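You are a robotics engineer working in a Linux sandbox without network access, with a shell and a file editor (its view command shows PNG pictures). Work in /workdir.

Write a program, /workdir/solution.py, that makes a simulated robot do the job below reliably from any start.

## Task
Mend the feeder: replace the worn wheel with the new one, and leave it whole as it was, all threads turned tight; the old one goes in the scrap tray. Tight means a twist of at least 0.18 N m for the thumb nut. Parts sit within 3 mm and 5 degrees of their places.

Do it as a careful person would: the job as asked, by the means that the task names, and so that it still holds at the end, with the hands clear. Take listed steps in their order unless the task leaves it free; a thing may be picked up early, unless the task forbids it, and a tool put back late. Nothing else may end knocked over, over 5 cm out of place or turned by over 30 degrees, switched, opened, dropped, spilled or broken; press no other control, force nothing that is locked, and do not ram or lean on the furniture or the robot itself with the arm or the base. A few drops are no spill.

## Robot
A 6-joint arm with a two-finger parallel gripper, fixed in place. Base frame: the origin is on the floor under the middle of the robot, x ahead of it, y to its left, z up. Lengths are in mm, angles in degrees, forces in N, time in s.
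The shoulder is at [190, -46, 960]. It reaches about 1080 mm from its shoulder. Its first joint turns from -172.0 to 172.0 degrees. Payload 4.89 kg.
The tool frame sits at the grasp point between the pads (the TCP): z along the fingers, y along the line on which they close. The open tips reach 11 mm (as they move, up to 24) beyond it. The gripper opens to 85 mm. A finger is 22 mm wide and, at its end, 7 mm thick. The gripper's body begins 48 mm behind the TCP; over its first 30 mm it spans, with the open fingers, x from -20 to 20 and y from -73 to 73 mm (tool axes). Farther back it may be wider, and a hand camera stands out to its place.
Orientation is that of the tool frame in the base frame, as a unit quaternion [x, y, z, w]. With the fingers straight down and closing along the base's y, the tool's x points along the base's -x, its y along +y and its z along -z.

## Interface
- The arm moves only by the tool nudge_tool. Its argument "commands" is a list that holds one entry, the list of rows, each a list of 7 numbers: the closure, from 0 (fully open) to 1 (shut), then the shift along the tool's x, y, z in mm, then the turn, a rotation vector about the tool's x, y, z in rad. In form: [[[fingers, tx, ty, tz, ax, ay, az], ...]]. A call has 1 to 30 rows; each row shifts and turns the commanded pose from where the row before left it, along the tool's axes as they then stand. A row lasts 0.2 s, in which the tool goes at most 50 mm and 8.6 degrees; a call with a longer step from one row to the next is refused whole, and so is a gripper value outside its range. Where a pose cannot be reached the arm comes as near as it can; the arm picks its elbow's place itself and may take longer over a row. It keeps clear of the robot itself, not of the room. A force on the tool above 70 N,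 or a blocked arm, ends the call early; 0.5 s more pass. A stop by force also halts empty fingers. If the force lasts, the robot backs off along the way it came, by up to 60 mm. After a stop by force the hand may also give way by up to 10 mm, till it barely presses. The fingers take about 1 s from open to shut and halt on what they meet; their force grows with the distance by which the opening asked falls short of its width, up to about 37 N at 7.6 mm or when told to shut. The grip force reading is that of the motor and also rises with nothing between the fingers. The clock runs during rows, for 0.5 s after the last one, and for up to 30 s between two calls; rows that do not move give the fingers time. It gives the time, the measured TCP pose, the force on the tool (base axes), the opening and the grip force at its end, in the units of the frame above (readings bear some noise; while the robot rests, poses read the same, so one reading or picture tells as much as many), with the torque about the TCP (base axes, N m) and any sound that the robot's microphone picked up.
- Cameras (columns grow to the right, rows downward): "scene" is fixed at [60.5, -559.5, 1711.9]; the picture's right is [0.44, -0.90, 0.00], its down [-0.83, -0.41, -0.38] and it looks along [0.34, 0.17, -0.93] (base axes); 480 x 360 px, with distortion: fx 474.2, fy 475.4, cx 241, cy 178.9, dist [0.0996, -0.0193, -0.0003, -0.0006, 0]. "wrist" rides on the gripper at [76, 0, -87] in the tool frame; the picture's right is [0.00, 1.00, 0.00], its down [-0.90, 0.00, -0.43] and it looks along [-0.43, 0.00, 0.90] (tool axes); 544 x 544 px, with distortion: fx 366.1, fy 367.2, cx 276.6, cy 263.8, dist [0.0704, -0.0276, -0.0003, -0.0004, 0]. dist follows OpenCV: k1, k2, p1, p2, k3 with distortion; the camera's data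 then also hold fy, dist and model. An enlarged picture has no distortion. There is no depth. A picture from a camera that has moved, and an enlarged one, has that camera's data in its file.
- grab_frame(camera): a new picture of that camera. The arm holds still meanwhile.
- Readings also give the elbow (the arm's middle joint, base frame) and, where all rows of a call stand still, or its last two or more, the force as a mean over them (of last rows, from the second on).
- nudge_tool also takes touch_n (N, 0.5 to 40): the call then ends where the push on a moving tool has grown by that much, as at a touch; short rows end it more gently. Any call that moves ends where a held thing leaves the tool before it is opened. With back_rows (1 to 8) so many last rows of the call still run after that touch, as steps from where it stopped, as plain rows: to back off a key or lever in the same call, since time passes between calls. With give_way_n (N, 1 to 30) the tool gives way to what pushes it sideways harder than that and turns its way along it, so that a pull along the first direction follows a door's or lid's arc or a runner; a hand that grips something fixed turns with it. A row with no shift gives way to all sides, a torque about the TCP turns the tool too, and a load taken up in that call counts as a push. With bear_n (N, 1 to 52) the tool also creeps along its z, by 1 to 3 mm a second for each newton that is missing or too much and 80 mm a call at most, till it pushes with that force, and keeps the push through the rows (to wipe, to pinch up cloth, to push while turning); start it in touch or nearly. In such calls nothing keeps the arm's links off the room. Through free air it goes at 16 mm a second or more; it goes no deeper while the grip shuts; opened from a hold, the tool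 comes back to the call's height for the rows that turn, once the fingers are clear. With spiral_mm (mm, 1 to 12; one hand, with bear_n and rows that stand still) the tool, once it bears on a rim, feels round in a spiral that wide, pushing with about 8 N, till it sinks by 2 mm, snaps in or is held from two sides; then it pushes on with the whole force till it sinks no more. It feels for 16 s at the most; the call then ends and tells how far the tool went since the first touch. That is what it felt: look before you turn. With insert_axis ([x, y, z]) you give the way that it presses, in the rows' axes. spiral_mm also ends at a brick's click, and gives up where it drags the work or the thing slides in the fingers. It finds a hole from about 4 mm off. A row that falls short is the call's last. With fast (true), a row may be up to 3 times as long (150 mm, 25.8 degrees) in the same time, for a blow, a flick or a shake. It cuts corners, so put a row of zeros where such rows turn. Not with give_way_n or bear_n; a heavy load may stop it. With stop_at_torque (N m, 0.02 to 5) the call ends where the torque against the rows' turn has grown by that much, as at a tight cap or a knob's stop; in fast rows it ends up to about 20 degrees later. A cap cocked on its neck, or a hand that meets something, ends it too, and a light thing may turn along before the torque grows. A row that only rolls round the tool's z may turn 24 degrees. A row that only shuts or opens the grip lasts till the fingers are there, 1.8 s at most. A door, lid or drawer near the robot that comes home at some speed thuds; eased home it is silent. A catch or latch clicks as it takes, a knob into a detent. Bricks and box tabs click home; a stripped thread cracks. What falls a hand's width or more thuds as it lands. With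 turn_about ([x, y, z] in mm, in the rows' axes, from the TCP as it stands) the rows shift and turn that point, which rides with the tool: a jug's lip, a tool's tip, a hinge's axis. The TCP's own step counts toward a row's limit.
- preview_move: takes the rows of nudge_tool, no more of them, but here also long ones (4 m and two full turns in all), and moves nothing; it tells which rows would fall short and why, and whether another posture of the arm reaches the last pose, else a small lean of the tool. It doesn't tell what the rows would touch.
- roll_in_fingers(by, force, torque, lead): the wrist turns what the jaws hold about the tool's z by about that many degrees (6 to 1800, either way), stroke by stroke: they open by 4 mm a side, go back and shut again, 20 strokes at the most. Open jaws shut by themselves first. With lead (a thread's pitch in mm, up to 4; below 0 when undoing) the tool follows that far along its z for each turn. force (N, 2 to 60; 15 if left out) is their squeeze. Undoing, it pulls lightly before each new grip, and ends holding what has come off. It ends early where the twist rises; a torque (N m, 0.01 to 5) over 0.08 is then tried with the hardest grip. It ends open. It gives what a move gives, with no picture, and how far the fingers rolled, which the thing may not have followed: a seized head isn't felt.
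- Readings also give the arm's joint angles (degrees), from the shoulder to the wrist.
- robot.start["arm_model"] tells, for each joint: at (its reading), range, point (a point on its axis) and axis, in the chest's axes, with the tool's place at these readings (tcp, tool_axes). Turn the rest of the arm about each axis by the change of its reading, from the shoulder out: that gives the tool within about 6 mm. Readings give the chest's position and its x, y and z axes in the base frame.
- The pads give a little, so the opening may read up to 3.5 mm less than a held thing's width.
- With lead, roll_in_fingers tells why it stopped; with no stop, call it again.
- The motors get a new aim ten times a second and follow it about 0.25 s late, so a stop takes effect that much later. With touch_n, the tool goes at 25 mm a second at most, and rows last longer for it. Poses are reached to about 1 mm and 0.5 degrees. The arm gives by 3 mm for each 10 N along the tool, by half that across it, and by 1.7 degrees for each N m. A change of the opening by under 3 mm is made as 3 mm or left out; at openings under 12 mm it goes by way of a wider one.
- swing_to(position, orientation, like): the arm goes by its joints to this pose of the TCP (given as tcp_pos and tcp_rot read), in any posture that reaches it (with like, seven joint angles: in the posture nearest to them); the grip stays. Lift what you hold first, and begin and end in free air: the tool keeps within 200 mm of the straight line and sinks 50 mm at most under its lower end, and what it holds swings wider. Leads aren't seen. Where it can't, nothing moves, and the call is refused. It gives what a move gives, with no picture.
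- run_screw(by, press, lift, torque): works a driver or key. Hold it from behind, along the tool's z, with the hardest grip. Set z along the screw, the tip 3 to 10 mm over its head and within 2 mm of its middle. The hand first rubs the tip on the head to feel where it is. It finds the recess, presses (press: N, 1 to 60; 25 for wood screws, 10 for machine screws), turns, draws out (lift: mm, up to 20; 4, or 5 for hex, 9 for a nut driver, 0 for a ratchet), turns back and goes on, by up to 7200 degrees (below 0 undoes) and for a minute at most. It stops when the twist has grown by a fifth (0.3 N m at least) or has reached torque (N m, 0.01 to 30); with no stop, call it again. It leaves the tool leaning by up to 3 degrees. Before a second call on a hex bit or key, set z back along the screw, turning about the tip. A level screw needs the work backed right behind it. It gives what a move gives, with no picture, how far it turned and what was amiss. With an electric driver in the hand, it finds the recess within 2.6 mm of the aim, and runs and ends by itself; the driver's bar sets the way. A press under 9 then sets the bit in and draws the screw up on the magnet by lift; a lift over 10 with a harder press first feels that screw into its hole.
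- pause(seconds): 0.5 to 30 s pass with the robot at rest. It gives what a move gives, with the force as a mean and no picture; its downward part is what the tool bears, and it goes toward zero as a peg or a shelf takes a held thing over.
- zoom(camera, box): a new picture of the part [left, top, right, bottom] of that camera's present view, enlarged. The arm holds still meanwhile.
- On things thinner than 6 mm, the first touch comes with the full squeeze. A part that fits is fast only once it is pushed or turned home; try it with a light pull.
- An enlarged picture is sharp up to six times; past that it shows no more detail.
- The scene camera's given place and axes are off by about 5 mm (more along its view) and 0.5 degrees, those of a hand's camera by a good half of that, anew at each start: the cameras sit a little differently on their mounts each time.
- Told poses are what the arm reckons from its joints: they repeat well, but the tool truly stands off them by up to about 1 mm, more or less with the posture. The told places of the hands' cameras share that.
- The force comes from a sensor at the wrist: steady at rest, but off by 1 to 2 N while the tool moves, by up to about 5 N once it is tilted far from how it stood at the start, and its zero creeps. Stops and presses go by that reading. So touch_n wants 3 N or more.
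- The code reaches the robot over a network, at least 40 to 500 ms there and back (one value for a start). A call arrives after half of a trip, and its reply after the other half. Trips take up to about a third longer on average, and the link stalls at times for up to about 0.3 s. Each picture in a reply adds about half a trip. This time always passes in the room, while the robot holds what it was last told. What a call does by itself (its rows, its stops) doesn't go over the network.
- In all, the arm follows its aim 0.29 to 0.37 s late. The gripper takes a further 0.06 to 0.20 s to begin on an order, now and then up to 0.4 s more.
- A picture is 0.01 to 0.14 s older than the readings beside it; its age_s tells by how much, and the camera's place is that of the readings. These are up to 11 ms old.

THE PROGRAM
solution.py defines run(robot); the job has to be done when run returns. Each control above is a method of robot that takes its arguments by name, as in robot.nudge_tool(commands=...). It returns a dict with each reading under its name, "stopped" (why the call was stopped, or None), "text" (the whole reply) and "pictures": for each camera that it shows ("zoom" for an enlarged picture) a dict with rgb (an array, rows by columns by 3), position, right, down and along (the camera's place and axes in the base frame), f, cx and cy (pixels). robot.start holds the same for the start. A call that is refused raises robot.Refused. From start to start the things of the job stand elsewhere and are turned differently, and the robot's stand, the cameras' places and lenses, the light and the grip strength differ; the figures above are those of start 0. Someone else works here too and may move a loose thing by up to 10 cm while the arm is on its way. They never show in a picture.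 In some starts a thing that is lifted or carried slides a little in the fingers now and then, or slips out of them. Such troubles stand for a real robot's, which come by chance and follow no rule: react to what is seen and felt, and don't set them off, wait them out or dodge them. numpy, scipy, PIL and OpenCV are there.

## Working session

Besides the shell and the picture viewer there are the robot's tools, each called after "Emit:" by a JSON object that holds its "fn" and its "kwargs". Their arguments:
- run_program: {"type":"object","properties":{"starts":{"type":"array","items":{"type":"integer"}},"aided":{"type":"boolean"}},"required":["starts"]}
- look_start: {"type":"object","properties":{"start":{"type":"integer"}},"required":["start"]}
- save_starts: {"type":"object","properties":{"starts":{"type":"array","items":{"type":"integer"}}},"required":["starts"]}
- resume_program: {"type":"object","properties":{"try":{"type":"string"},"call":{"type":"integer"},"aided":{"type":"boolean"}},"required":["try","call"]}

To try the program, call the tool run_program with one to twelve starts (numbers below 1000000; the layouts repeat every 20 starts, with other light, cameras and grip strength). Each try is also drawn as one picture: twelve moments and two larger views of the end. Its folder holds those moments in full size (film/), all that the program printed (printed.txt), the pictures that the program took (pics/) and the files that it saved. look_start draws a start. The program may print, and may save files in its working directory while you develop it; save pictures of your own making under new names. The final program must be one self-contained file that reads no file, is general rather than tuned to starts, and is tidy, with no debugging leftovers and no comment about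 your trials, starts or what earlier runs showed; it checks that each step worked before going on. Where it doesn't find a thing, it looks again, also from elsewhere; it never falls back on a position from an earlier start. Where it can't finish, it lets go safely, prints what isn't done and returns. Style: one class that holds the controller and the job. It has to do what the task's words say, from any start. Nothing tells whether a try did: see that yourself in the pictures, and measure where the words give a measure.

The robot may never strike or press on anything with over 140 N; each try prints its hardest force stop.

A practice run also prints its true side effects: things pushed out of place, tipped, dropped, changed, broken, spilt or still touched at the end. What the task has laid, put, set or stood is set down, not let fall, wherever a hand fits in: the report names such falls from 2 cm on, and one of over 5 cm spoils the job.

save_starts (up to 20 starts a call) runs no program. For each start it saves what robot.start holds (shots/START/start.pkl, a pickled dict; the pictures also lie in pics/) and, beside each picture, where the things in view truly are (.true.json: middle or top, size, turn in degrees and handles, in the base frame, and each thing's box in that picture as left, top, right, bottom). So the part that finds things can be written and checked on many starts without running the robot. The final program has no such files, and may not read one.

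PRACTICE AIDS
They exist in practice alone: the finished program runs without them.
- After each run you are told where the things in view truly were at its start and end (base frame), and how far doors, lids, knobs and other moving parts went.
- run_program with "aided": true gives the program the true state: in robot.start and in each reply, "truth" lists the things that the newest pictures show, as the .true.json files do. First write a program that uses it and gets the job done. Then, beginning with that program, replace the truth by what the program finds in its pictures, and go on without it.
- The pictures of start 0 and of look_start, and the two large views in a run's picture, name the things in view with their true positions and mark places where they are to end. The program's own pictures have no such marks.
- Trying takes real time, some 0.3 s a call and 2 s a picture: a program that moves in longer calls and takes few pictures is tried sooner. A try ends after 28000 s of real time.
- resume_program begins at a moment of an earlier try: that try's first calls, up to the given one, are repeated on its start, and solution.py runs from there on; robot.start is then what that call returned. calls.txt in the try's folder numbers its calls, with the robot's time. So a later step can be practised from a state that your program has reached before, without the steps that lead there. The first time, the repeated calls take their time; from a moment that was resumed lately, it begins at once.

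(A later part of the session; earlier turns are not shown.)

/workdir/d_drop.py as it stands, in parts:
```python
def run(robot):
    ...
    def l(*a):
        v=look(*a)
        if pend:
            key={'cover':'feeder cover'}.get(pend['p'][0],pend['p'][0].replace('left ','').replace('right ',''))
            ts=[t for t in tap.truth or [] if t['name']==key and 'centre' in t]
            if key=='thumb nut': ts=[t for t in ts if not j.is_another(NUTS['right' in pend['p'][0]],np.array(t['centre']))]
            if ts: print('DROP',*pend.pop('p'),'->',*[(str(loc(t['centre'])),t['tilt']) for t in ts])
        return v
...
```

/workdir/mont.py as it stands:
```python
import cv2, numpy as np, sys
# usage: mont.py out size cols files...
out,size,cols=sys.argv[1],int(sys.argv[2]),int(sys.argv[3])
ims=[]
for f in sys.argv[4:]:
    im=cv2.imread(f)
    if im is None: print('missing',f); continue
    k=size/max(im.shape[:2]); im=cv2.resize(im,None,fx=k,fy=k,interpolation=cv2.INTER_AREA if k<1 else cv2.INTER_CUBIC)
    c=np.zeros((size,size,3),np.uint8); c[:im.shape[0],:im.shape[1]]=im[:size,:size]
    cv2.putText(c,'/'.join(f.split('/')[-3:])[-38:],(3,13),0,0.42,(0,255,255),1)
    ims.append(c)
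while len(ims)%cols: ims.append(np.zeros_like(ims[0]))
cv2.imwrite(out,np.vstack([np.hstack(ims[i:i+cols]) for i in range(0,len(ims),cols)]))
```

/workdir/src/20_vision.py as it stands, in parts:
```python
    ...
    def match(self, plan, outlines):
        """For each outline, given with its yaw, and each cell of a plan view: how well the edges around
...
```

View /workdir/m2.png

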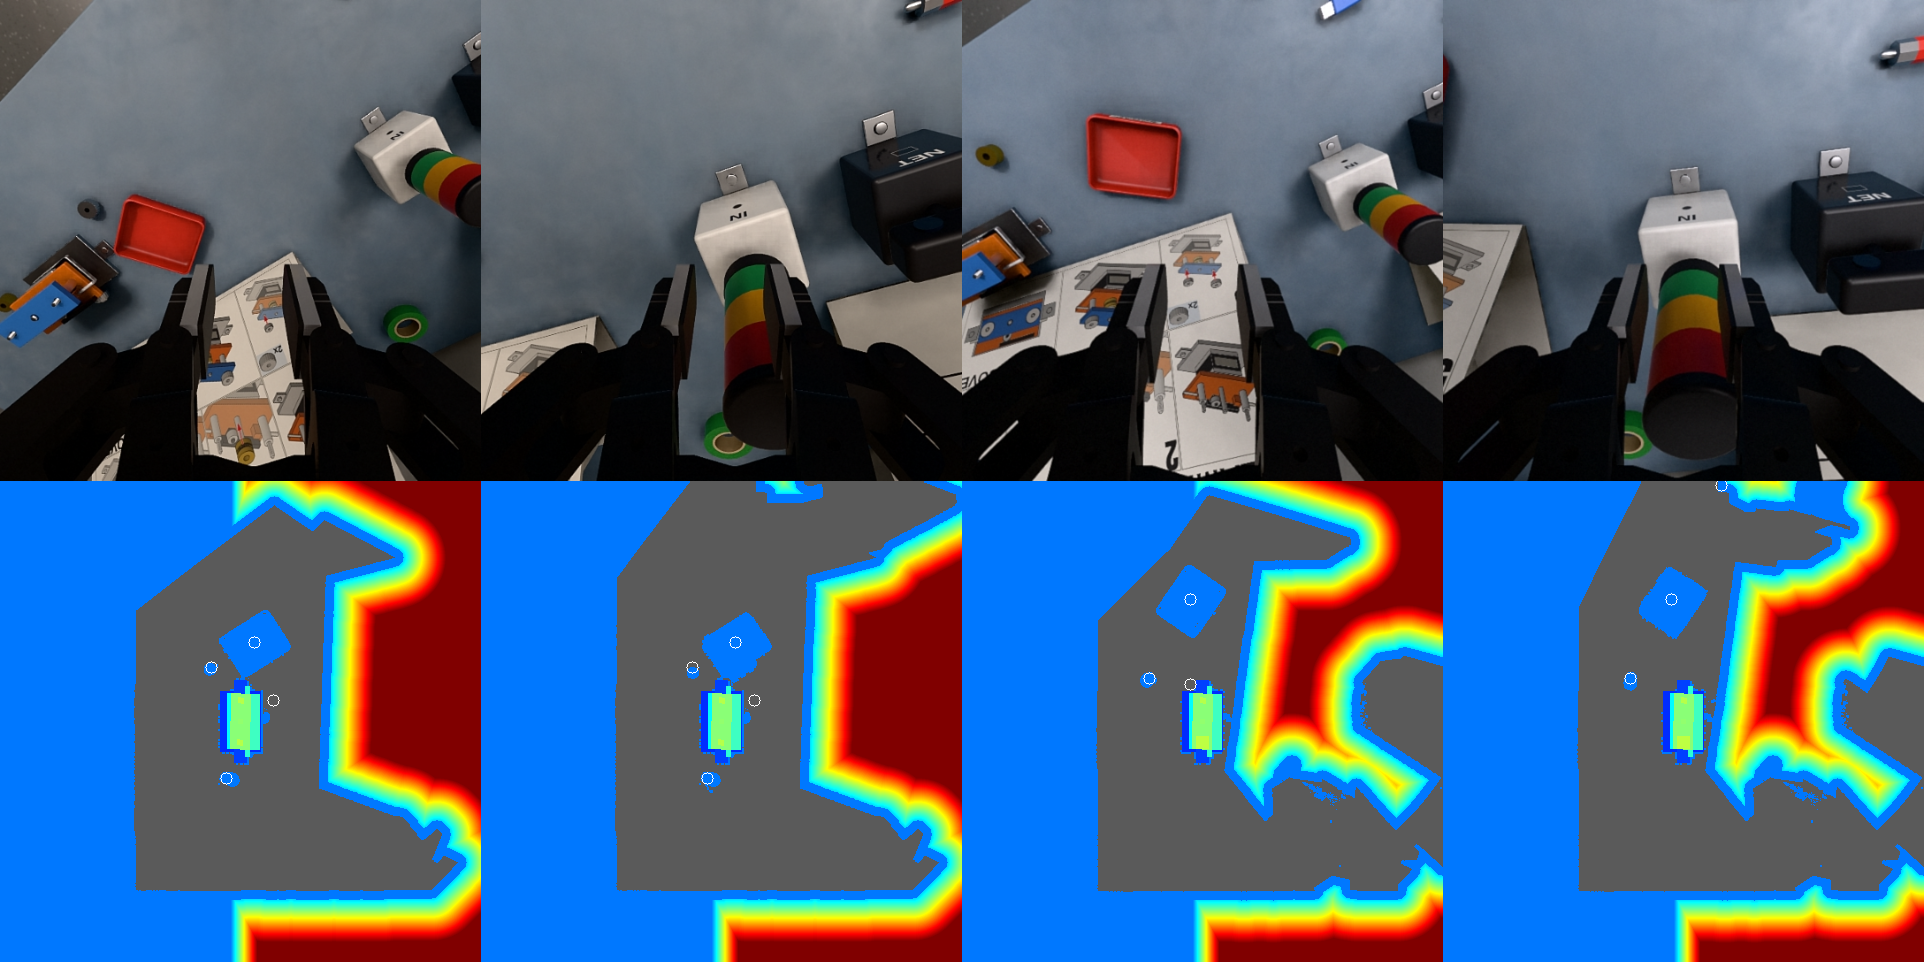

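View /workdir/runs/018_start5/film.png

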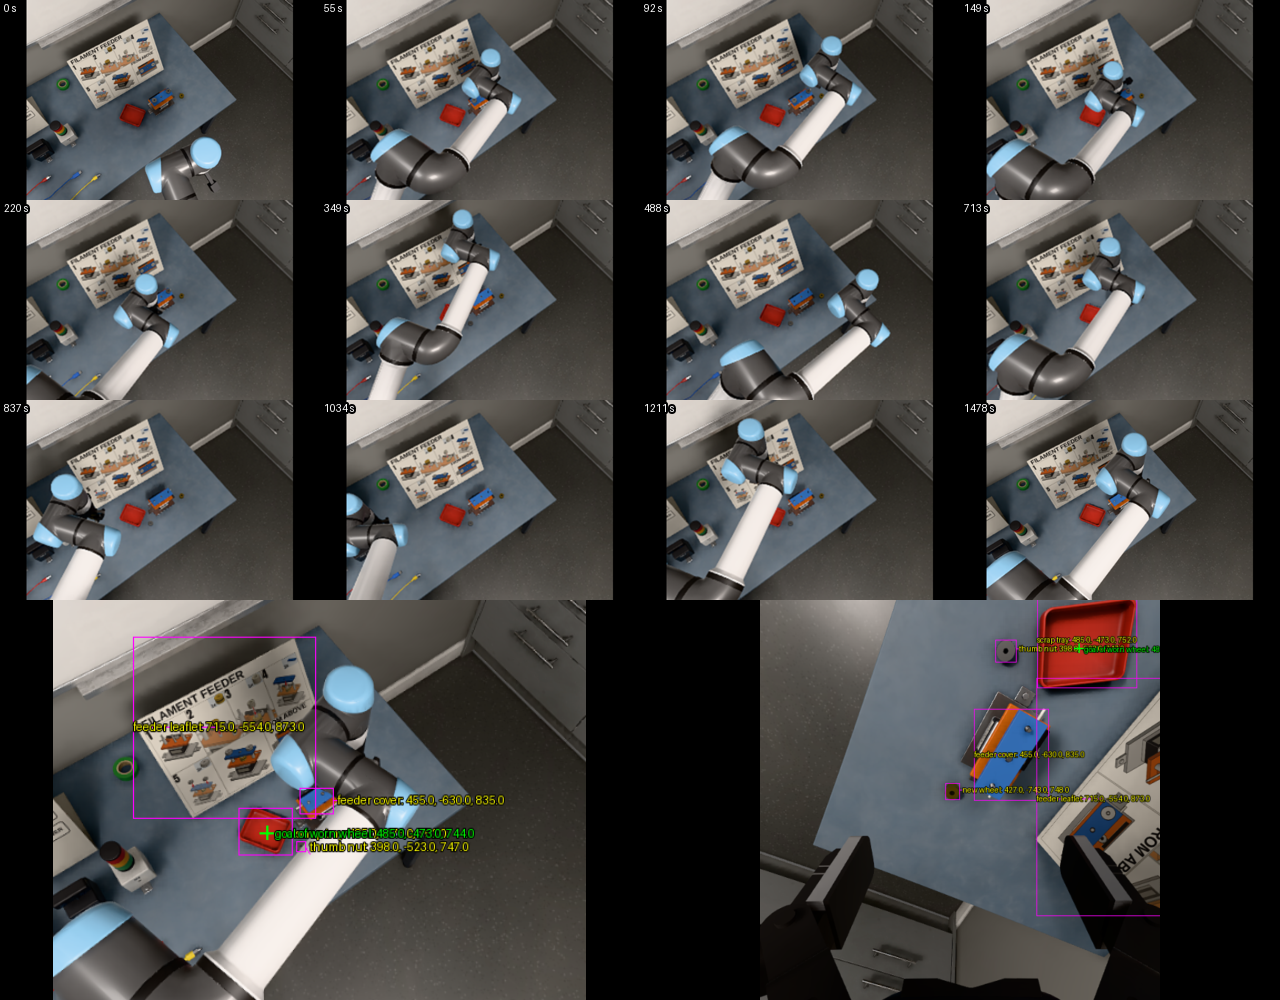

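```bash
cd /workdir && for k in 9 11 13; do echo "== $k"; n=$(grep -n "passed its limit" runs/018_start$k/log.txt | head -1 | cut -d: -f1); head -$n runs/018_start$k/log.txt | grep "# inspect 'right\|# sightings.* 'right\|zoom look_closely<inspect" | tail -22 | cut -c1-170; done
```

```text
== 9
296 t492.5 zoom look_closely<inspect<grasp<pick_up p[412.3, -576.9, 796.9] j7=20.2 F[-0.1, -0.4, 0.6] Mz0.01 o29.7/0   
322 t528.2 zoom look_closely<inspect<find<pick_up p[405.4, -549.9, 929.8] j7=-11.9 F[-0.2, 0.0, -0.4] Mz0.0 o33.6/0   
327 t535.9 zoom look_closely<inspect<grasp<pick_up p[405.4, -549.2, 796.7] j7=-69.7 F[-0.1, -0.2, 0.6] Mz0.02 o28.5/0   
354 t574.9 zoom look_closely<inspect<find<pick_up p[535.3, -699.4, 929.9] j7=-9.3 F[-1.0, -0.1, 0.3] Mz0.01 o28.5/0   
359 t582.6 zoom look_closely<inspect<grasp<pick_up p[535.3, -699.6, 794.7] j7=25.7 F[-0.8, 0.1, 0.6] Mz0.02 o51.3/0   
387 t627.0 zoom look_closely<inspect<find<pick_up p[494.7, -600.4, 930.2] j7=-10.4 F[-0.6, -1.1, 0.5] Mz0.01 o52.5/0   
392 t634.7 zoom look_closely<inspect<grasp<pick_up p[495.4, -599.5, 797.4] j7=-64.4 F[-0.5, -0.4, 0.6] Mz0.02 o37.2/0   
   # sightings 'right thumb nut', [[ 632.2 , -583.48,  755.  ]]
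480 t791.0 zoom look_closely<inspect<find<pick_up p[632.6, -583.2, 930.5] j7=-9.2 F[0.1, -0.1, 0.4] Mz-0.02 o36.0/0   
   # inspect 'right thumb nut', [ 632.2 , -583.48,  755.  ], [-0.24,  0.29,  1.17], 'up', 0.0
485 t797.8 zoom look_closely<inspect<grasp<pick_up p[632.4, -582.9, 797.1] j7=-39.7 F[0.1, -0.6, 0.3] Mz0.0 o36.0/0   
   # inspect 'right thumb nut', [ 631.96, -583.19,  756.17], [-0.03, -0.06, -0.69], 'up', 0.0
   # sightings 'right thumb nut', [[ 515.93, -605.16,  755.  ]]
503 t824.7 zoom look_closely<inspect<find<pick_up p[515.9, -605.1, 930.1] j7=-10.1 F[0.1, -0.7, 0.1] Mz0.0 o27.9/0   
   # inspect 'right thumb nut', [ 515.93, -605.16,  755.  ], None
   # sightings 'right thumb nut', [[ 516.35, -605.61,  755.  ]]
513 t837.5 zoom look_closely<inspect<find<pick_up p[516.7, -605.9, 930.6] j7=-10.2 F[-0.5, 0.4, -0.1] Mz0.01 o27.9/0   
   # inspect 'right thumb nut', [ 516.35, -605.61,  755.  ], None
   # sightings_on_feeder 'right thumb nut', []
   # sightings 'right thumb nut', [[ 403.37, -607.9 ,  755.  ], [ 378.62, -632.61,  759.  ], [ 513.89, -605.45,  755.  ], [ 423.62, -492.14,  755.  ]]
530 t866.8 zoom look_closely<inspect<find<pick_up p[403.1, -608.4, 929.2] j7=-10.9 F[-0.5, -0.8, 0.4] Mz0.02 o27.9/0   
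   # inspect 'right thumb nut', [ 403.37, -607.9 ,  755.  ], [-0.62,  0.21, -2.  ], 'LYING', 0.0
== 11
228 t423.7 zoom look_closely<inspect<find<put_aside p[296.3, -695.4, 929.8] j7=-10.6 F[1.2, -0.1, -0.1] Mz0.0 o28.2/0   
   # inspect 'right thumb nut', [ 296.14, -695.48,  755.  ], None
   # sightings 'right thumb nut', [[ 621.97, -538.76,  755.  ], [ 296.97, -647.92,  755.  ]]
236 t440.2 zoom look_closely<inspect<find<put_aside p[297.0, -647.8, 930.2] j7=-11.2 F[1.1, -0.2, -0.1] Mz0.0 o28.2/0   
   # inspect 'right thumb nut', [ 296.97, -647.92,  755.  ], None
   # sightings 'right thumb nut', [[ 504.04, -651.97,  755.  ], [ 621.97, -541.03,  755.  ], [ 688.85, -790.95,  755.  ]]
244 t453.7 zoom look_closely<inspect<find<put_aside p[504.6, -651.6, 930.6] j7=-9.8 F[0.1, -0.2, 0.1] Mz0.0 o28.2/0   
   # inspect 'right thumb nut', [ 504.04, -651.97,  755.  ], None
249 t460.3 zoom look_closely<inspect<find<put_aside p[626.3, -713.3, 929.5] j7=-8.9 F[0.3, -0.6, 0.3] Mz0.04 o28.2/0   
   # inspect 'right thumb nut', [ 688.85, -790.95,  755.  ], None
   # sightings 'right thumb nut', [[ 622.06, -539.59,  755.  ], [ 298.1 , -734.13,  755.  ]]
257 t475.2 zoom look_closely<inspect<find<put_aside p[298.6, -734.4, 929.6] j7=-9.9 F[0.7, -0.7, 0.7] Mz-0.01 o28.2/0   
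   # inspect 'right thumb nut', [ 298.1 , -734.13,  755.  ], None
   # sightings 'right thumb nut', [[ 507.06, -506.56,  755.  ], [ 621.91, -538.05,  755.  ]]
   # sightings 'right thumb nut', [[ 830.44, -373.59,  755.  ], [ 577.57, -112.35,  755.  ], [ 685.47, -122.73,  755.  ], [447.46, -75.87, 755.  ], [663.16, -56.14, 755. 
268 t498.8 zoom look_closely<inspect<find<put_aside p[830.7, -372.6, 929.3] j7=-8.8 F[-0.5, -0.1, 0.9] Mz-0.02 o28.2/0   
   # inspect 'right thumb nut', [ 830.44, -373.59,  755.  ], None
273 t506.1 zoom look_closely<inspect<find<put_aside p[576.9, -112.9, 929.4] j7=-15.1 F[0.3, -0.1, 0.1] Mz-0.01 o28.2/0   
   # inspect 'right thumb nut', [ 577.57, -112.35,  755.  ], [ 3.53,  4.73, -2.  ], 'LYING', 0.0
   # sightings 'right thumb nut', [[ 578.46, -108.93,  755.  ], [ 675.07, -146.22,  755.  ], [589.94,  10.6 , 755.  ], [510.98,  53.79, 755.  ], [ 778.89, -150.07,  755. 
281 t517.6 zoom look_closely<inspect<find<pick_up p[578.3, -109.2, 930.3] j7=-14.6 F[0.8, -0.2, 0.0] Mz-0.02 o28.2/0   
   # inspect 'right thumb nut', [ 578.46, -108.93,  755.  ], [ 2.67,  1.13, -2.  ], 'LYING', 0.0
== 13
   # inspect 'right thumb nut', [ 747.02, -381.56,  754.7 ], None
   # sightings 'right thumb nut', [[ 495.98, -713.24,  754.7 ], [ 249.84, -649.84,  754.7 ], [ 491.74, -430.84,  758.7 ]]
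704 t1158.8 zoom look_closely<inspect<find<pick_up p[250.0, -650.0, 929.3] j7=-11.3 F[0.4, 0.4, 0.4] Mz0.0 o28.0/0   
   # inspect 'right thumb nut', [ 249.84, -649.84,  754.7 ], None
709 t1165.5 zoom look_closely<inspect<find<pick_up p[491.7, -430.4, 929.1] j7=-12.5 F[0.2, 0.1, 0.1] Mz0.0 o28.0/0   
   # inspect 'right thumb nut', [ 491.74, -430.84,  758.7 ], None
   # sightings 'right thumb nut', [[ 452.99, -650.72,  754.7 ], [ 496.35, -716.79,  754.7 ], [ 458.01, -918.35,  754.7 ], [ 706.21, -790.11,  754.7 ]]
717 t1178.3 zoom look_closely<inspect<find<pick_up p[428.2, -850.0, 929.8] j7=-8.7 F[0.4, 0.4, -0.1] Mz-0.02 o28.0/0   
   # inspect 'right thumb nut', [ 458.01, -918.35,  754.7 ], None
722 t1186.2 zoom look_closely<inspect<find<pick_up p[643.7, -713.1, 929.6] j7=-8.4 F[0.6, 0.2, 0.7] Mz-0.02 o28.0/0   
   # inspect 'right thumb nut', [ 706.21, -790.11,  754.7 ], None
   # sightings 'right thumb nut', [[ 456.69, -650.98,  754.7 ], [ 496.56, -716.29,  754.7 ], [ 253.11, -726.41,  754.7 ]]
730 t1200.5 zoom look_closely<inspect<find<pick_up p[253.8, -726.6, 929.8] j7=-10.2 F[0.2, 0.4, -0.1] Mz0.01 o28.0/0   
   # inspect 'right thumb nut', [ 253.11, -726.41,  754.7 ], None
   # sightings 'right thumb nut', [[ 456.43, -507.33,  754.7 ], [ 495.55, -712.48,  754.7 ], [ 494.77, -919.57,  754.7 ], [ 491.85, -356.67,  758.7 ]]
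738 t1215.7 zoom look_closely<inspect<find<pick_up p[452.4, -829.1, 928.9] j7=-8.8 F[0.7, 0.8, 0.2] Mz-0.04 o28.0/0   
   # inspect 'right thumb nut', [ 494.77, -919.57,  754.7 ], None
743 t1224.8 zoom look_closely<inspect<find<pick_up p[491.5, -356.4, 930.1] j7=-13.7 F[0.5, 0.4, 0.0] Mz-0.01 o28.0/0   
   # inspect 'right thumb nut', [ 491.85, -356.67,  758.7 ], None
   # sightings 'right thumb nut', [[ 452.86, -504.19,  754.7 ], [ 529.26, -112.25,  754.7 ], [ 628.37, -125.24,  754.7 ], [398.54, -76.76, 754.7 ], [609.87, -57.84, 754.7
751 t1237.6 zoom look_closely<inspect<find<pick_up p[529.0, -112.2, 930.4] j7=-16.2 F[0.2, 0.5, 0.2] Mz-0.01 o28.0/0   
   # inspect 'right thumb nut', [ 529.26, -112.25,  754.7 ], [ 1.65,  4.69, -2.  ], 'LYING', 0.0
```

```bash
cd /workdir && for k in 3 5 6; do echo "== $k"; n=$(grep -n "passed its limit" runs/018_start$k/log.txt | head -1 | cut -d: -f1); head -$n runs/018_start$k/log.txt | grep -B1 "# inspect 'right" | grep -v "^--" | cut -c1-110 | paste - - | awk '{print $1, $(NF-6),$(NF-5),$(NF-4),$(NF-3),$(NF-2),$(NF-1),$NF}' | tail -14 ; done
```

```text
== 3
233 nut', [542.5 , 414.48, 755.3 ], None
238 nut', [826.86, 147.8 , 755.3 ], None
252 thumb nut', [557.41, 357.62, 755.3 ], None
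260 thumb nut', [556.39, 355.05, 755.3 ], None
265 thumb nut', [567.91, 545.44, 755.3 ], None
273 thumb nut', [706.68, 579.78, 755.3 ], None
278 thumb nut', [788.67, 148.31, 755.3 ], None
286 nut', [676.56, 149.5 , 755.3 ], None
294 nut', [687.26, 391.9 , 759.3 ], None
299 thumb nut', [689.04, 574.64, 755.3 ], None
307 thumb nut', [701.39, 357.14, 755.3 ], None
315 thumb nut', [420.84, 363.91, 759.3 ], None
320 thumb nut', [429.04, 702.74, 755.3 ], None
328 thumb nut', [160.31, 430.85, 755.3 ], None
== 5
169 nut', [ 509.39, -616.18, 754.3 ], None
174 nut', [ 707.43, -755.96, 754.3 ], None
184 [ 507.4 , -616.25, 754.3 ], None
189 nut', [ 248.86, -662.26, 754.3 ], None
204 [ 501.5 , -626.03, 754.3 ], None
212 nut', [ 450.27, -557.92, 754.3 ], None
217 [ 425.42, -583.6 , 758.3 ], None
225 nut', [ 454.18, -554.55, 754.3 ], None
230 [ 244. , -812.32, 754.3 ], None
238 nut', [ 246.43, -679.65, 754.3 ], None
246 nut', [ 451.32, -699.57, 754.3 ], None
255 nut', [ 247.51, -759.23, 754.3 ], None
266 nut', [ 529.23, -162.26, 754.3 ], None
== 6
174 ], [12.34, -0.3 , 1.31], 'up', 0.0
815 ], [ 0.09, -0.07, 0.01], 'up', 0.0
820 [ 0.2 , -0.43, 0.39], 'up', 0.0
838 thumb nut', [613.29, 485.07, 755. ], None
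848 thumb nut', [612.76, 484.32, 755. ], None
865 thumb nut', [556.55, 351.05, 755. ], None
870 thumb nut', [582.27, 328.85, 759. ], None
875 nut', [631. , 606.83, 755. ], None
883 thumb nut', [552.77, 352.92, 755. ], None
888 thumb nut', [788.58, 147.06, 755. ], None
896 nut', [666.6 , 154.25, 755. ], None
904 nut', [701.01, 353.5 , 755. ], None
915 thumb nut', [619.97, 613.35, 755. ], None
923 thumb nut', [161.51, 429.35, 755. ], None
```

```bash
cd /workdir && grep -n "zoom look_closely<inspect" runs/018_start3/log.txt | sed -n 3,6p | cut -c1-100;  grep -n "inspect 'right" -B1 runs/018_start11/log.txt | head -12 | cut -c1-140; grep -n "inspect 'right" -B1 runs/018_start13/log.txt | head -24 | cut -c1-140; sed -n '/^485 /,/^501 /p' runs/018_start9/log.txt | cut -c1-190
```

```text
153:169 t290.9 zoom look_closely<inspect<find<put_aside p[545.2, 412.0, 930.1] j7=-12.4 F[0.2, -1.0,
157:174 t296.1 zoom look_closely<inspect<find<put_aside p[689.7, 574.8, 930.4] j7=-8.9 F[-0.6, -1.0,
161:179 t300.2 zoom look_closely<inspect<find<put_aside p[742.9, 565.3, 930.5] j7=-9.1 F[0.0, -0.3, 
169:188 t312.6 zoom look_closely<inspect<find<put_aside p[542.7, 414.1, 930.0] j7=-12.2 F[0.7, -1.3,
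155-169 t328.6 zoom look_closely<inspect<find<put_aside p[619.2, -536.2, 930.0] j7=-10.0 F[0.4, -0.9, 0.1] Mz0.0 o28.2/0   
156:   # inspect 'right thumb nut', [ 619.13, -535.92,  755.  ], None
--
159-174 t334.4 zoom look_closely<inspect<find<put_aside p[638.9, -593.3, 930.0] j7=-9.4 F[-0.3, -0.3, -0.1] Mz0.0 o28.2/0   
160:   # inspect 'right thumb nut', [ 639.42, -593.08,  755.  ], None
--
167-183 t348.2 zoom look_closely<inspect<find<put_aside p[620.3, -538.7, 929.6] j7=-9.9 F[0.5, -0.1, 0.1] Mz0.01 o28.2/0   
168:   # inspect 'right thumb nut', [ 620.87, -537.97,  755.  ], None
--
171-188 t354.1 zoom look_closely<inspect<find<put_aside p[635.9, -657.1, 929.8] j7=-8.6 F[0.7, 0.1, -0.1] Mz0.0 o28.2/0   
172:   # inspect 'right thumb nut', [ 652.02, -675.91,  755.  ], None
--
578-594 t995.8 zoom look_closely<inspect<find<pick_up p[453.2, -650.8, 929.4] j7=-10.0 F[0.3, 0.2, 0.2] Mz0.0 o36.0/0   
579:   # inspect 'right thumb nut', [ 453.56, -650.5 ,  754.7 ], None
--
582-599 t1000.6 zoom look_closely<inspect<find<pick_up p[455.1, -719.3, 930.0] j7=-9.4 F[0.2, 0.5, 0.1] Mz0.01 o36.0/0   
583:   # inspect 'right thumb nut', [ 454.53, -719.51,  754.7 ], [0.17, 0.04, 1.24], 'up', 0.0
--
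588-604 t1008.7 zoom look_closely<inspect<grasp<pick_up p[454.6, -720.0, 797.4] j7=-70.4 F[0.7, 0.4, 0.5] Mz0.01 o36.0/0   
589:   # inspect 'right thumb nut', [ 454.7 , -719.46,  755.94], [-0.33, -0.46, -0.72], 'up', 0.0
--
607-622 t1035.5 zoom look_closely<inspect<find<pick_up p[455.2, -650.3, 929.1] j7=-10.1 F[0.8, 0.0, 0.4] Mz0.0 o28.0/0   
608:   # inspect 'right thumb nut', [ 455.84, -650.48,  754.7 ], None
--
611-627 t1040.4 zoom look_closely<inspect<find<pick_up p[497.4, -716.1, 930.0] j7=-9.0 F[0.5, 0.5, 0.3] Mz-0.03 o28.0/0   
612:   # inspect 'right thumb nut', [ 496.62, -715.97,  754.7 ], None
--
615-632 t1045.9 zoom look_closely<inspect<find<pick_up p[590.8, -570.4, 930.3] j7=-9.8 F[0.6, 0.1, 0.0] Mz0.0 o28.0/0   
616:   # inspect 'right thumb nut', [ 591.57, -570.75,  754.7 ], None
--
619-637 t1054.3 zoom look_closely<inspect<find<pick_up p[333.3, -864.0, 929.3] j7=-8.9 F[0.8, 0.9, 0.6] Mz-0.02 o28.0/0   
620:   # inspect 'right thumb nut', [ 347.32, -910.51,  754.7 ], None
--
627-646 t1068.5 zoom look_closely<inspect<find<pick_up p[454.3, -650.1, 929.6] j7=-10.3 F[0.5, 0.1, 0.7] Mz-0.02 o28.0/0   
628:   # inspect 'right thumb nut', [ 454.11, -649.8 ,  754.7 ], None
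--
485 t797.8 zoom look_closely<inspect<grasp<pick_up p[632.4, -582.9, 797.1] j7=-39.7 F[0.1, -0.6, 0.3] Mz0.0 o36.0/0   
   # inspect 'right thumb nut', [ 631.96, -583.19,  756.17], [-0.03, -0.06, -0.69], 'up', 0.0
486 t800.7 nudg f<reach_down<grasp<pick_up p[631.6, -583.4, 766.8] j7=-39.7 F[-0.2, -0.3, 0.7] Mz0.0 o36.0/0 {'touch_n': 5.0}  
487 t802.1 nudg open_to<squeeze<grasp<pick_up p[631.6, -583.5, 767.0] j7=-39.7 F[0.0, -0.5, 0.3] Mz0.0 o25.5/35   
   # note_hold 'right thumb nut', [-0.21,  0.  , 11.52], 0.16
488 t803.5 nudg f<move_to_height<pick_up<refit p[631.4, -583.4, 788.6] j7=-39.7 F[0.3, -0.5, -0.5] Mz-0.01 o25.5/35   
490 t804.4 zoom look_closely<check_hold<pick_up<refit p[631.4, -583.4, 788.5] j7=-39.7 F[0.0, -0.6, -0.4] Mz-0.01 o25.5/35   
   # check_hold 'right thumb nut', 0.19, [-0.29,  0.07, 11.63], 0.05
491 t807.0 nudg f<travel<put_on<refit p[552.7, -631.9, 789.0] j7=-51.5 F[0.2, -0.8, -0.3] Mz0.01 o25.5/35   
492 t808.1 nudg f<travel<put_on<refit p[526.6, -647.2, 789.5] j7=-55.9 F[0.2, -0.1, 0.4] Mz0.0 o34.8/0   
493 t809.7 nudg f<travel<put_on<refit p[526.5, -647.4, 788.6] j7=-55.8 F[-0.5, -0.2, 0.7] Mz0.0 o0.0/28   
494 t811.3 nudg open_to<draw_back p[526.5, -647.4, 788.7] j7=-55.8 F[0.0, 0.0, 0.6] Mz0.01 o27.9/0   
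495 t814.1 nudg f<move_to_height<draw_back p[526.4, -647.4, 904.8] j7=-55.7 F[-0.1, -0.2, -0.2] Mz-0.02 o27.9/0   
   # draw_back 
496 t816.3 nudg f<travel<overlook<all_sightings p[526.6, -647.6, 930.1] j7=-9.7 F[0.0, -0.4, -0.2] Mz-0.02 o27.9/0   
498 t817.3 grab look<l<overlook<all_sightings p[526.6, -647.5, 930.0] j7=-9.8 F[0.0, -0.3, 0.2] Mz-0.01 o27.9/0   
   # sightings 'right thumb nut', [[ 515.93, -605.16,  755.  ]]
499 t822.4 nudg f<travel<overlook<find p[515.9, -605.0, 929.9] j7=-10.1 F[-0.2, -0.3, -0.1] Mz0.0 o27.9/0   
501 t823.4 grab look<l<overlook<find p[515.9, -605.1, 930.1] j7=-10.1 F[-0.3, -1.0, 0.1] Mz0.0 o27.9/0   
```

```bash
cd /workdir && python3 mont.py m.png 480 3 runs/018_start3/v169.jpg runs/018_start5/v169.jpg runs/018_start6/v838.jpg runs/018_start9/v503.jpg runs/018_start11/v169.jpg runs/018_start13/v627.jpg; python3 - <<'E'
import pickle
for k,n in ((3,169),(5,169),(6,838),(9,503),(11,169),(13,627)):
    l=pickle.load(open(f'runs/018_start{k}/v{n}.pkl','rb'))
    print(k,[t for t in l['truth'] if 'nut' in t['name']])
E
```

```text
3 [{'name': 'thumb nut', 'centre': [610.0, 455.0, 747.0], 'size': [26.0, 25.0, 15.0], 'yaw': -118.0, 'tilt': 0, 'foot_top_z': [740.0, 755.0]}, {'name': 'thumb nut', 'centre': [545.0, 412.0, 752.0], 'size': [26.0, 25.0, 15.0], 'yaw': 70.0, 'tilt': 90, 'foot_top_z': [735.0, 770.0]}]
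5 [{'name': 'thumb nut', 'centre': [398.0, -523.0, 747.0], 'size': [26.0, 25.0, 15.0], 'yaw': -74.0, 'tilt': 0, 'foot_top_z': [740.0, 755.0]}, {'name': 'thumb nut', 'centre': [506.0, -618.0, 752.0], 'size': [26.0, 25.0, 15.0], 'yaw': 72.0, 'tilt': 90, 'foot_top_z': [735.0, 770.0]}]
6 [{'name': 'thumb nut', 'centre': [588.0, 355.0, 846.0], 'size': [26.0, 25.0, 15.0], 'yaw': -16.0, 'tilt': 0, 'foot_top_z': [839.0, 854.0]}, {'name': 'thumb nut', 'centre': [613.0, 483.0, 752.0], 'size': [26.0, 25.0, 15.0], 'yaw': -58.0, 'tilt': 90, 'foot_top_z': [735.0, 770.0]}]
9 []
11 [{'name': 'thumb nut', 'centre': [434.0, -562.0, 747.0], 'size': [26.0, 25.0, 15.0], 'yaw': -128.0, 'tilt': 0, 'foot_top_z': [740.0, 755.0]}, {'name': 'thumb nut', 'centre': [623.0, -539.0, 747.0], 'size': [26.0, 25.0, 15.0], 'yaw': 12.0, 'tilt': 180, 'foot_top_z': [740.0, 755.0]}]
13 []
```

View /workdir/m.png

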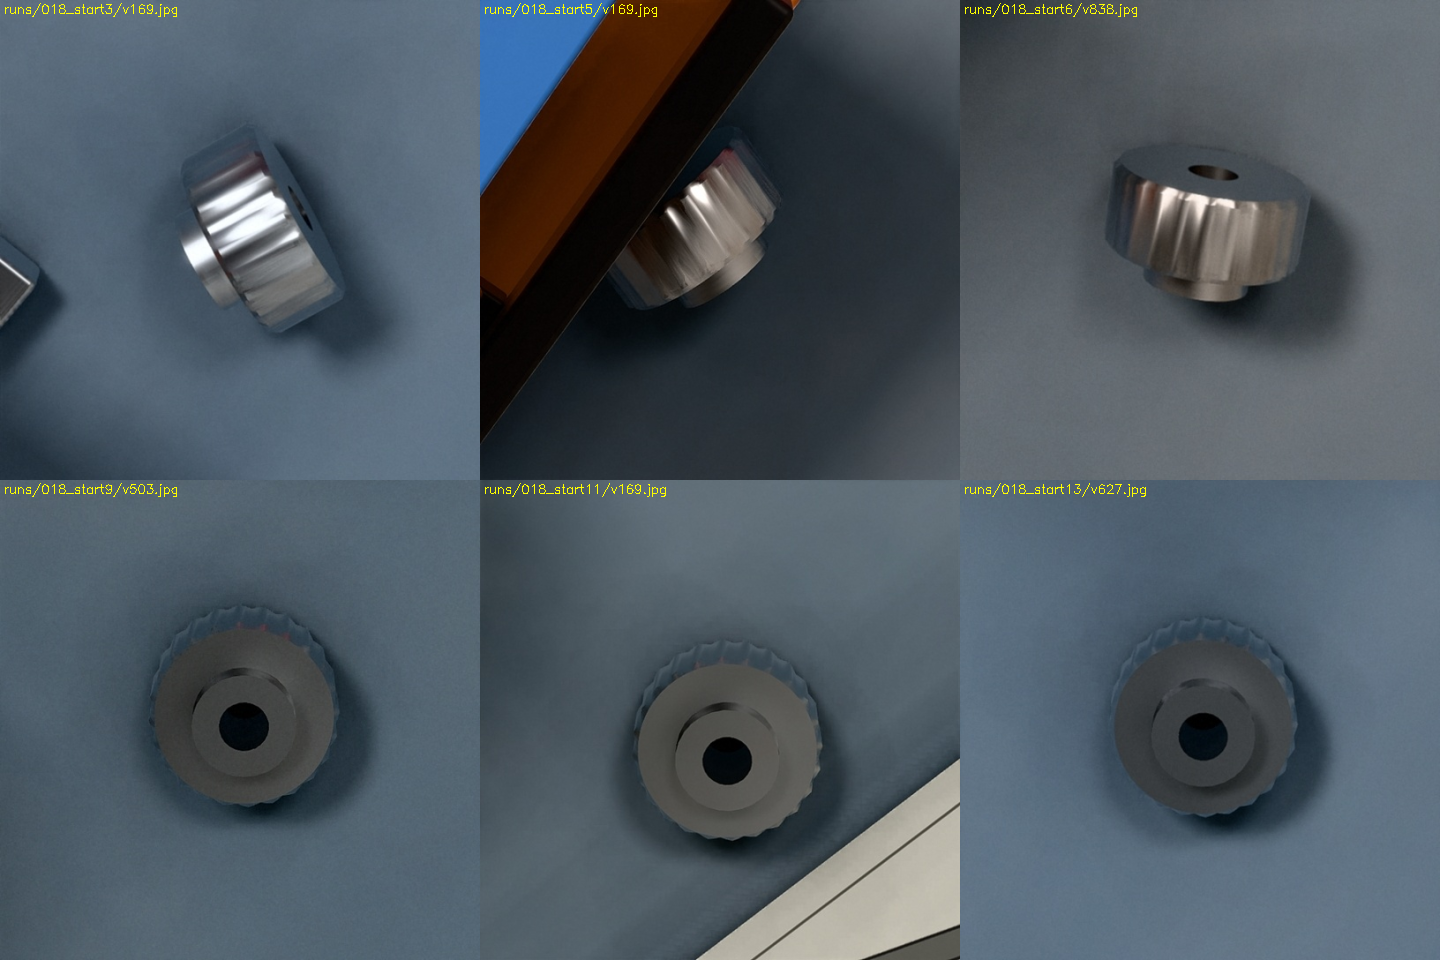

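```bash
cd /workdir && cat > t18.py <<'E'
from off import *
import re
# collect zooms with non-upright parts
from collections import defaultdict
out=defaultdict(list)
for r in sorted(glob.glob('runs/01[4-8]_start*')):
    try: log=open(r+'/log.txt').read().split('\n')
    except: continue
    for a,b in zip(log,log[1:]):
        if 'zoom look_closely<inspect' in a and '# inspect' in b:
            n=int(a.split()[0]); m=re.match(r"\s+# inspect '([^']+)', \[([^\]]+)\]",b); name=m.group(1); near=np.array([float(x) for x in m.group(2).split(',')])
            out['all'].append((r,n,name,near,b.strip().endswith('None'),'grasp' in a))
pickle.dump(out['all'],open('zooms.pkl','wb'))
print(len(out['all']))
key=lambda n:{'cover':'feeder cover'}.get(n,n.replace('left ','').replace('right ',''))
rows=[]
for r,n,name,near,none,g in out['all']:
    # truth from this or earlier pictures
    t=None
    for k in range(n,max(0,n-12),-1):
        try: l=pickle.load(open(f'{r}/v{k:03d}.pkl','rb'))
        except: continue
        c=[t for t in l.get('truth') or [] if t['name']==key(name) and 'centre' in t and np.linalg.norm((np.array(t['centre'])-near)[:2])<16]
        if c: t=c[0]; break
    rows.append((r,n,name,near,none,g,t))
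pickle.dump(rows,open('zooms.pkl','wb'))
from collections import Counter
print(Counter((key(x[2]),x[6] and round(x[6]['tilt']/10)*10,x[4]) for x in rows))
for x in rows:
    if x[6] and x[6]['tilt']>10 and 'nut' not in x[2]: print(x[0],x[1],x[2],x[6]['tilt'],x[4],x[5])
E
python3 t18.py | cut -c1-900 | head -70
```

```text
Traceback (most recent call last):
  File "/workdir/t18.py", line 11, in <module>
    n=int(a.split()[0]); m=re.match(r"\s+# inspect '([^']+)', \[([^\]]+)\]",b); name=m.group(1); near=np.array([float(x) for x in m.group(2).split(',')])
                                                                                     ^^^^^^^
AttributeError: 'NoneType' object has no attribute 'group'
```

```bash
cd /workdir && sed -i "s/runs\/01\[4-8\]_start/runs\/01[6-8]_start/" t18.py && python3 t18.py | cut -c1-900 | head -70
```

```text
659
Counter({('thumb nut', None, True): 320, ('new wheel', 0, False): 53, ('thumb nut', None, False): 52, ('thumb nut', 0, False): 51, ('thumb nut', 90, True): 40, ('feeder cover', 0, False): 37, ('spacer bush', 0, False): 24, ('spacer bush', 90, False): 21, ('spacer bush', None, True): 14, ('spacer bush', None, False): 12, ('worn wheel', 0, False): 9, ('feeder cover', 180, False): 6, ('worn wheel', None, False): 4, ('new wheel', None, False): 4, ('thumb nut', 0, True): 4, ('thumb nut', 180, True): 2, ('new wheel', 180, False): 2, ('feeder cover', 0, True): 1, ('feeder cover', None, False): 1, ('new wheel', None, True): 1, ('worn wheel', 90, False): 1})
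runs/018_start13 336 new wheel 180 False False
runs/018_start13 341 new wheel 180 False True
runs/018_start14 391 spacer bush 90 False False
runs/018_start14 396 spacer bush 90 False True
runs/018_start14 406 spacer bush 90 False False
runs/018_start14 411 spacer bush 90 False True
runs/018_start14 457 spacer bush 90 False False
runs/018_start14 462 spacer bush 90 False True
runs/018_start14 513 cover 180 False False
runs/018_start14 518 cover 180 False True
runs/018_start16 211 spacer bush 90 False False
runs/018_start16 219 spacer bush 90 False False
runs/018_start16 224 spacer bush 90 False True
runs/018_start16 234 spacer bush 90 False False
runs/018_start16 242 spacer bush 90 False False
runs/018_start16 247 spacer bush 90 False True
runs/018_start6 364 spacer bush 90 False False
runs/018_start6 372 spacer bush 90 False False
runs/018_start6 377 spacer bush 90 False True
runs/018_start7 209 spacer bush 90 False False
runs/018_start7 217 spacer bush 90 False False
runs/018_start7 222 spacer bush 90 False True
runs/018_start7 233 spacer bush 90 False False
runs/018_start7 241 spacer bush 90 False False
runs/018_start7 246 spacer bush 90 False True
runs/018_start7 458 cover 180 False False
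runs/018_start7 463 cover 180 False True
runs/018_start7 482 cover 180 False False
runs/018_start7 487 cover 180 False True
runs/018_start9 248 worn wheel 90 False False
```

```bash
cd /workdir && python3 mont.py m.png 400 4 runs/018_start13/v341.jpg $(python3 - <<'E'
import pickle
rows=pickle.load(open('zooms.pkl','rb'))
x=[r for r in rows if r[0].endswith('018_start13') and r[2]=='new wheel' and r[5]][0]
y=[r for r in rows if r[0].endswith('018_start14') and r[2]=='cover' and r[5]][0]
print(f'{x[0]}/v{x[1]:03d}.jpg runs/018_start9/v248.jpg runs/018_start14/v396.jpg runs/018_start14/v518.jpg {y[0]}/v{y[1]:03d}.jpg runs/018_start7/v222.jpg runs/018_start16/v211.jpg')
E
)
```

```text
(no output)
```

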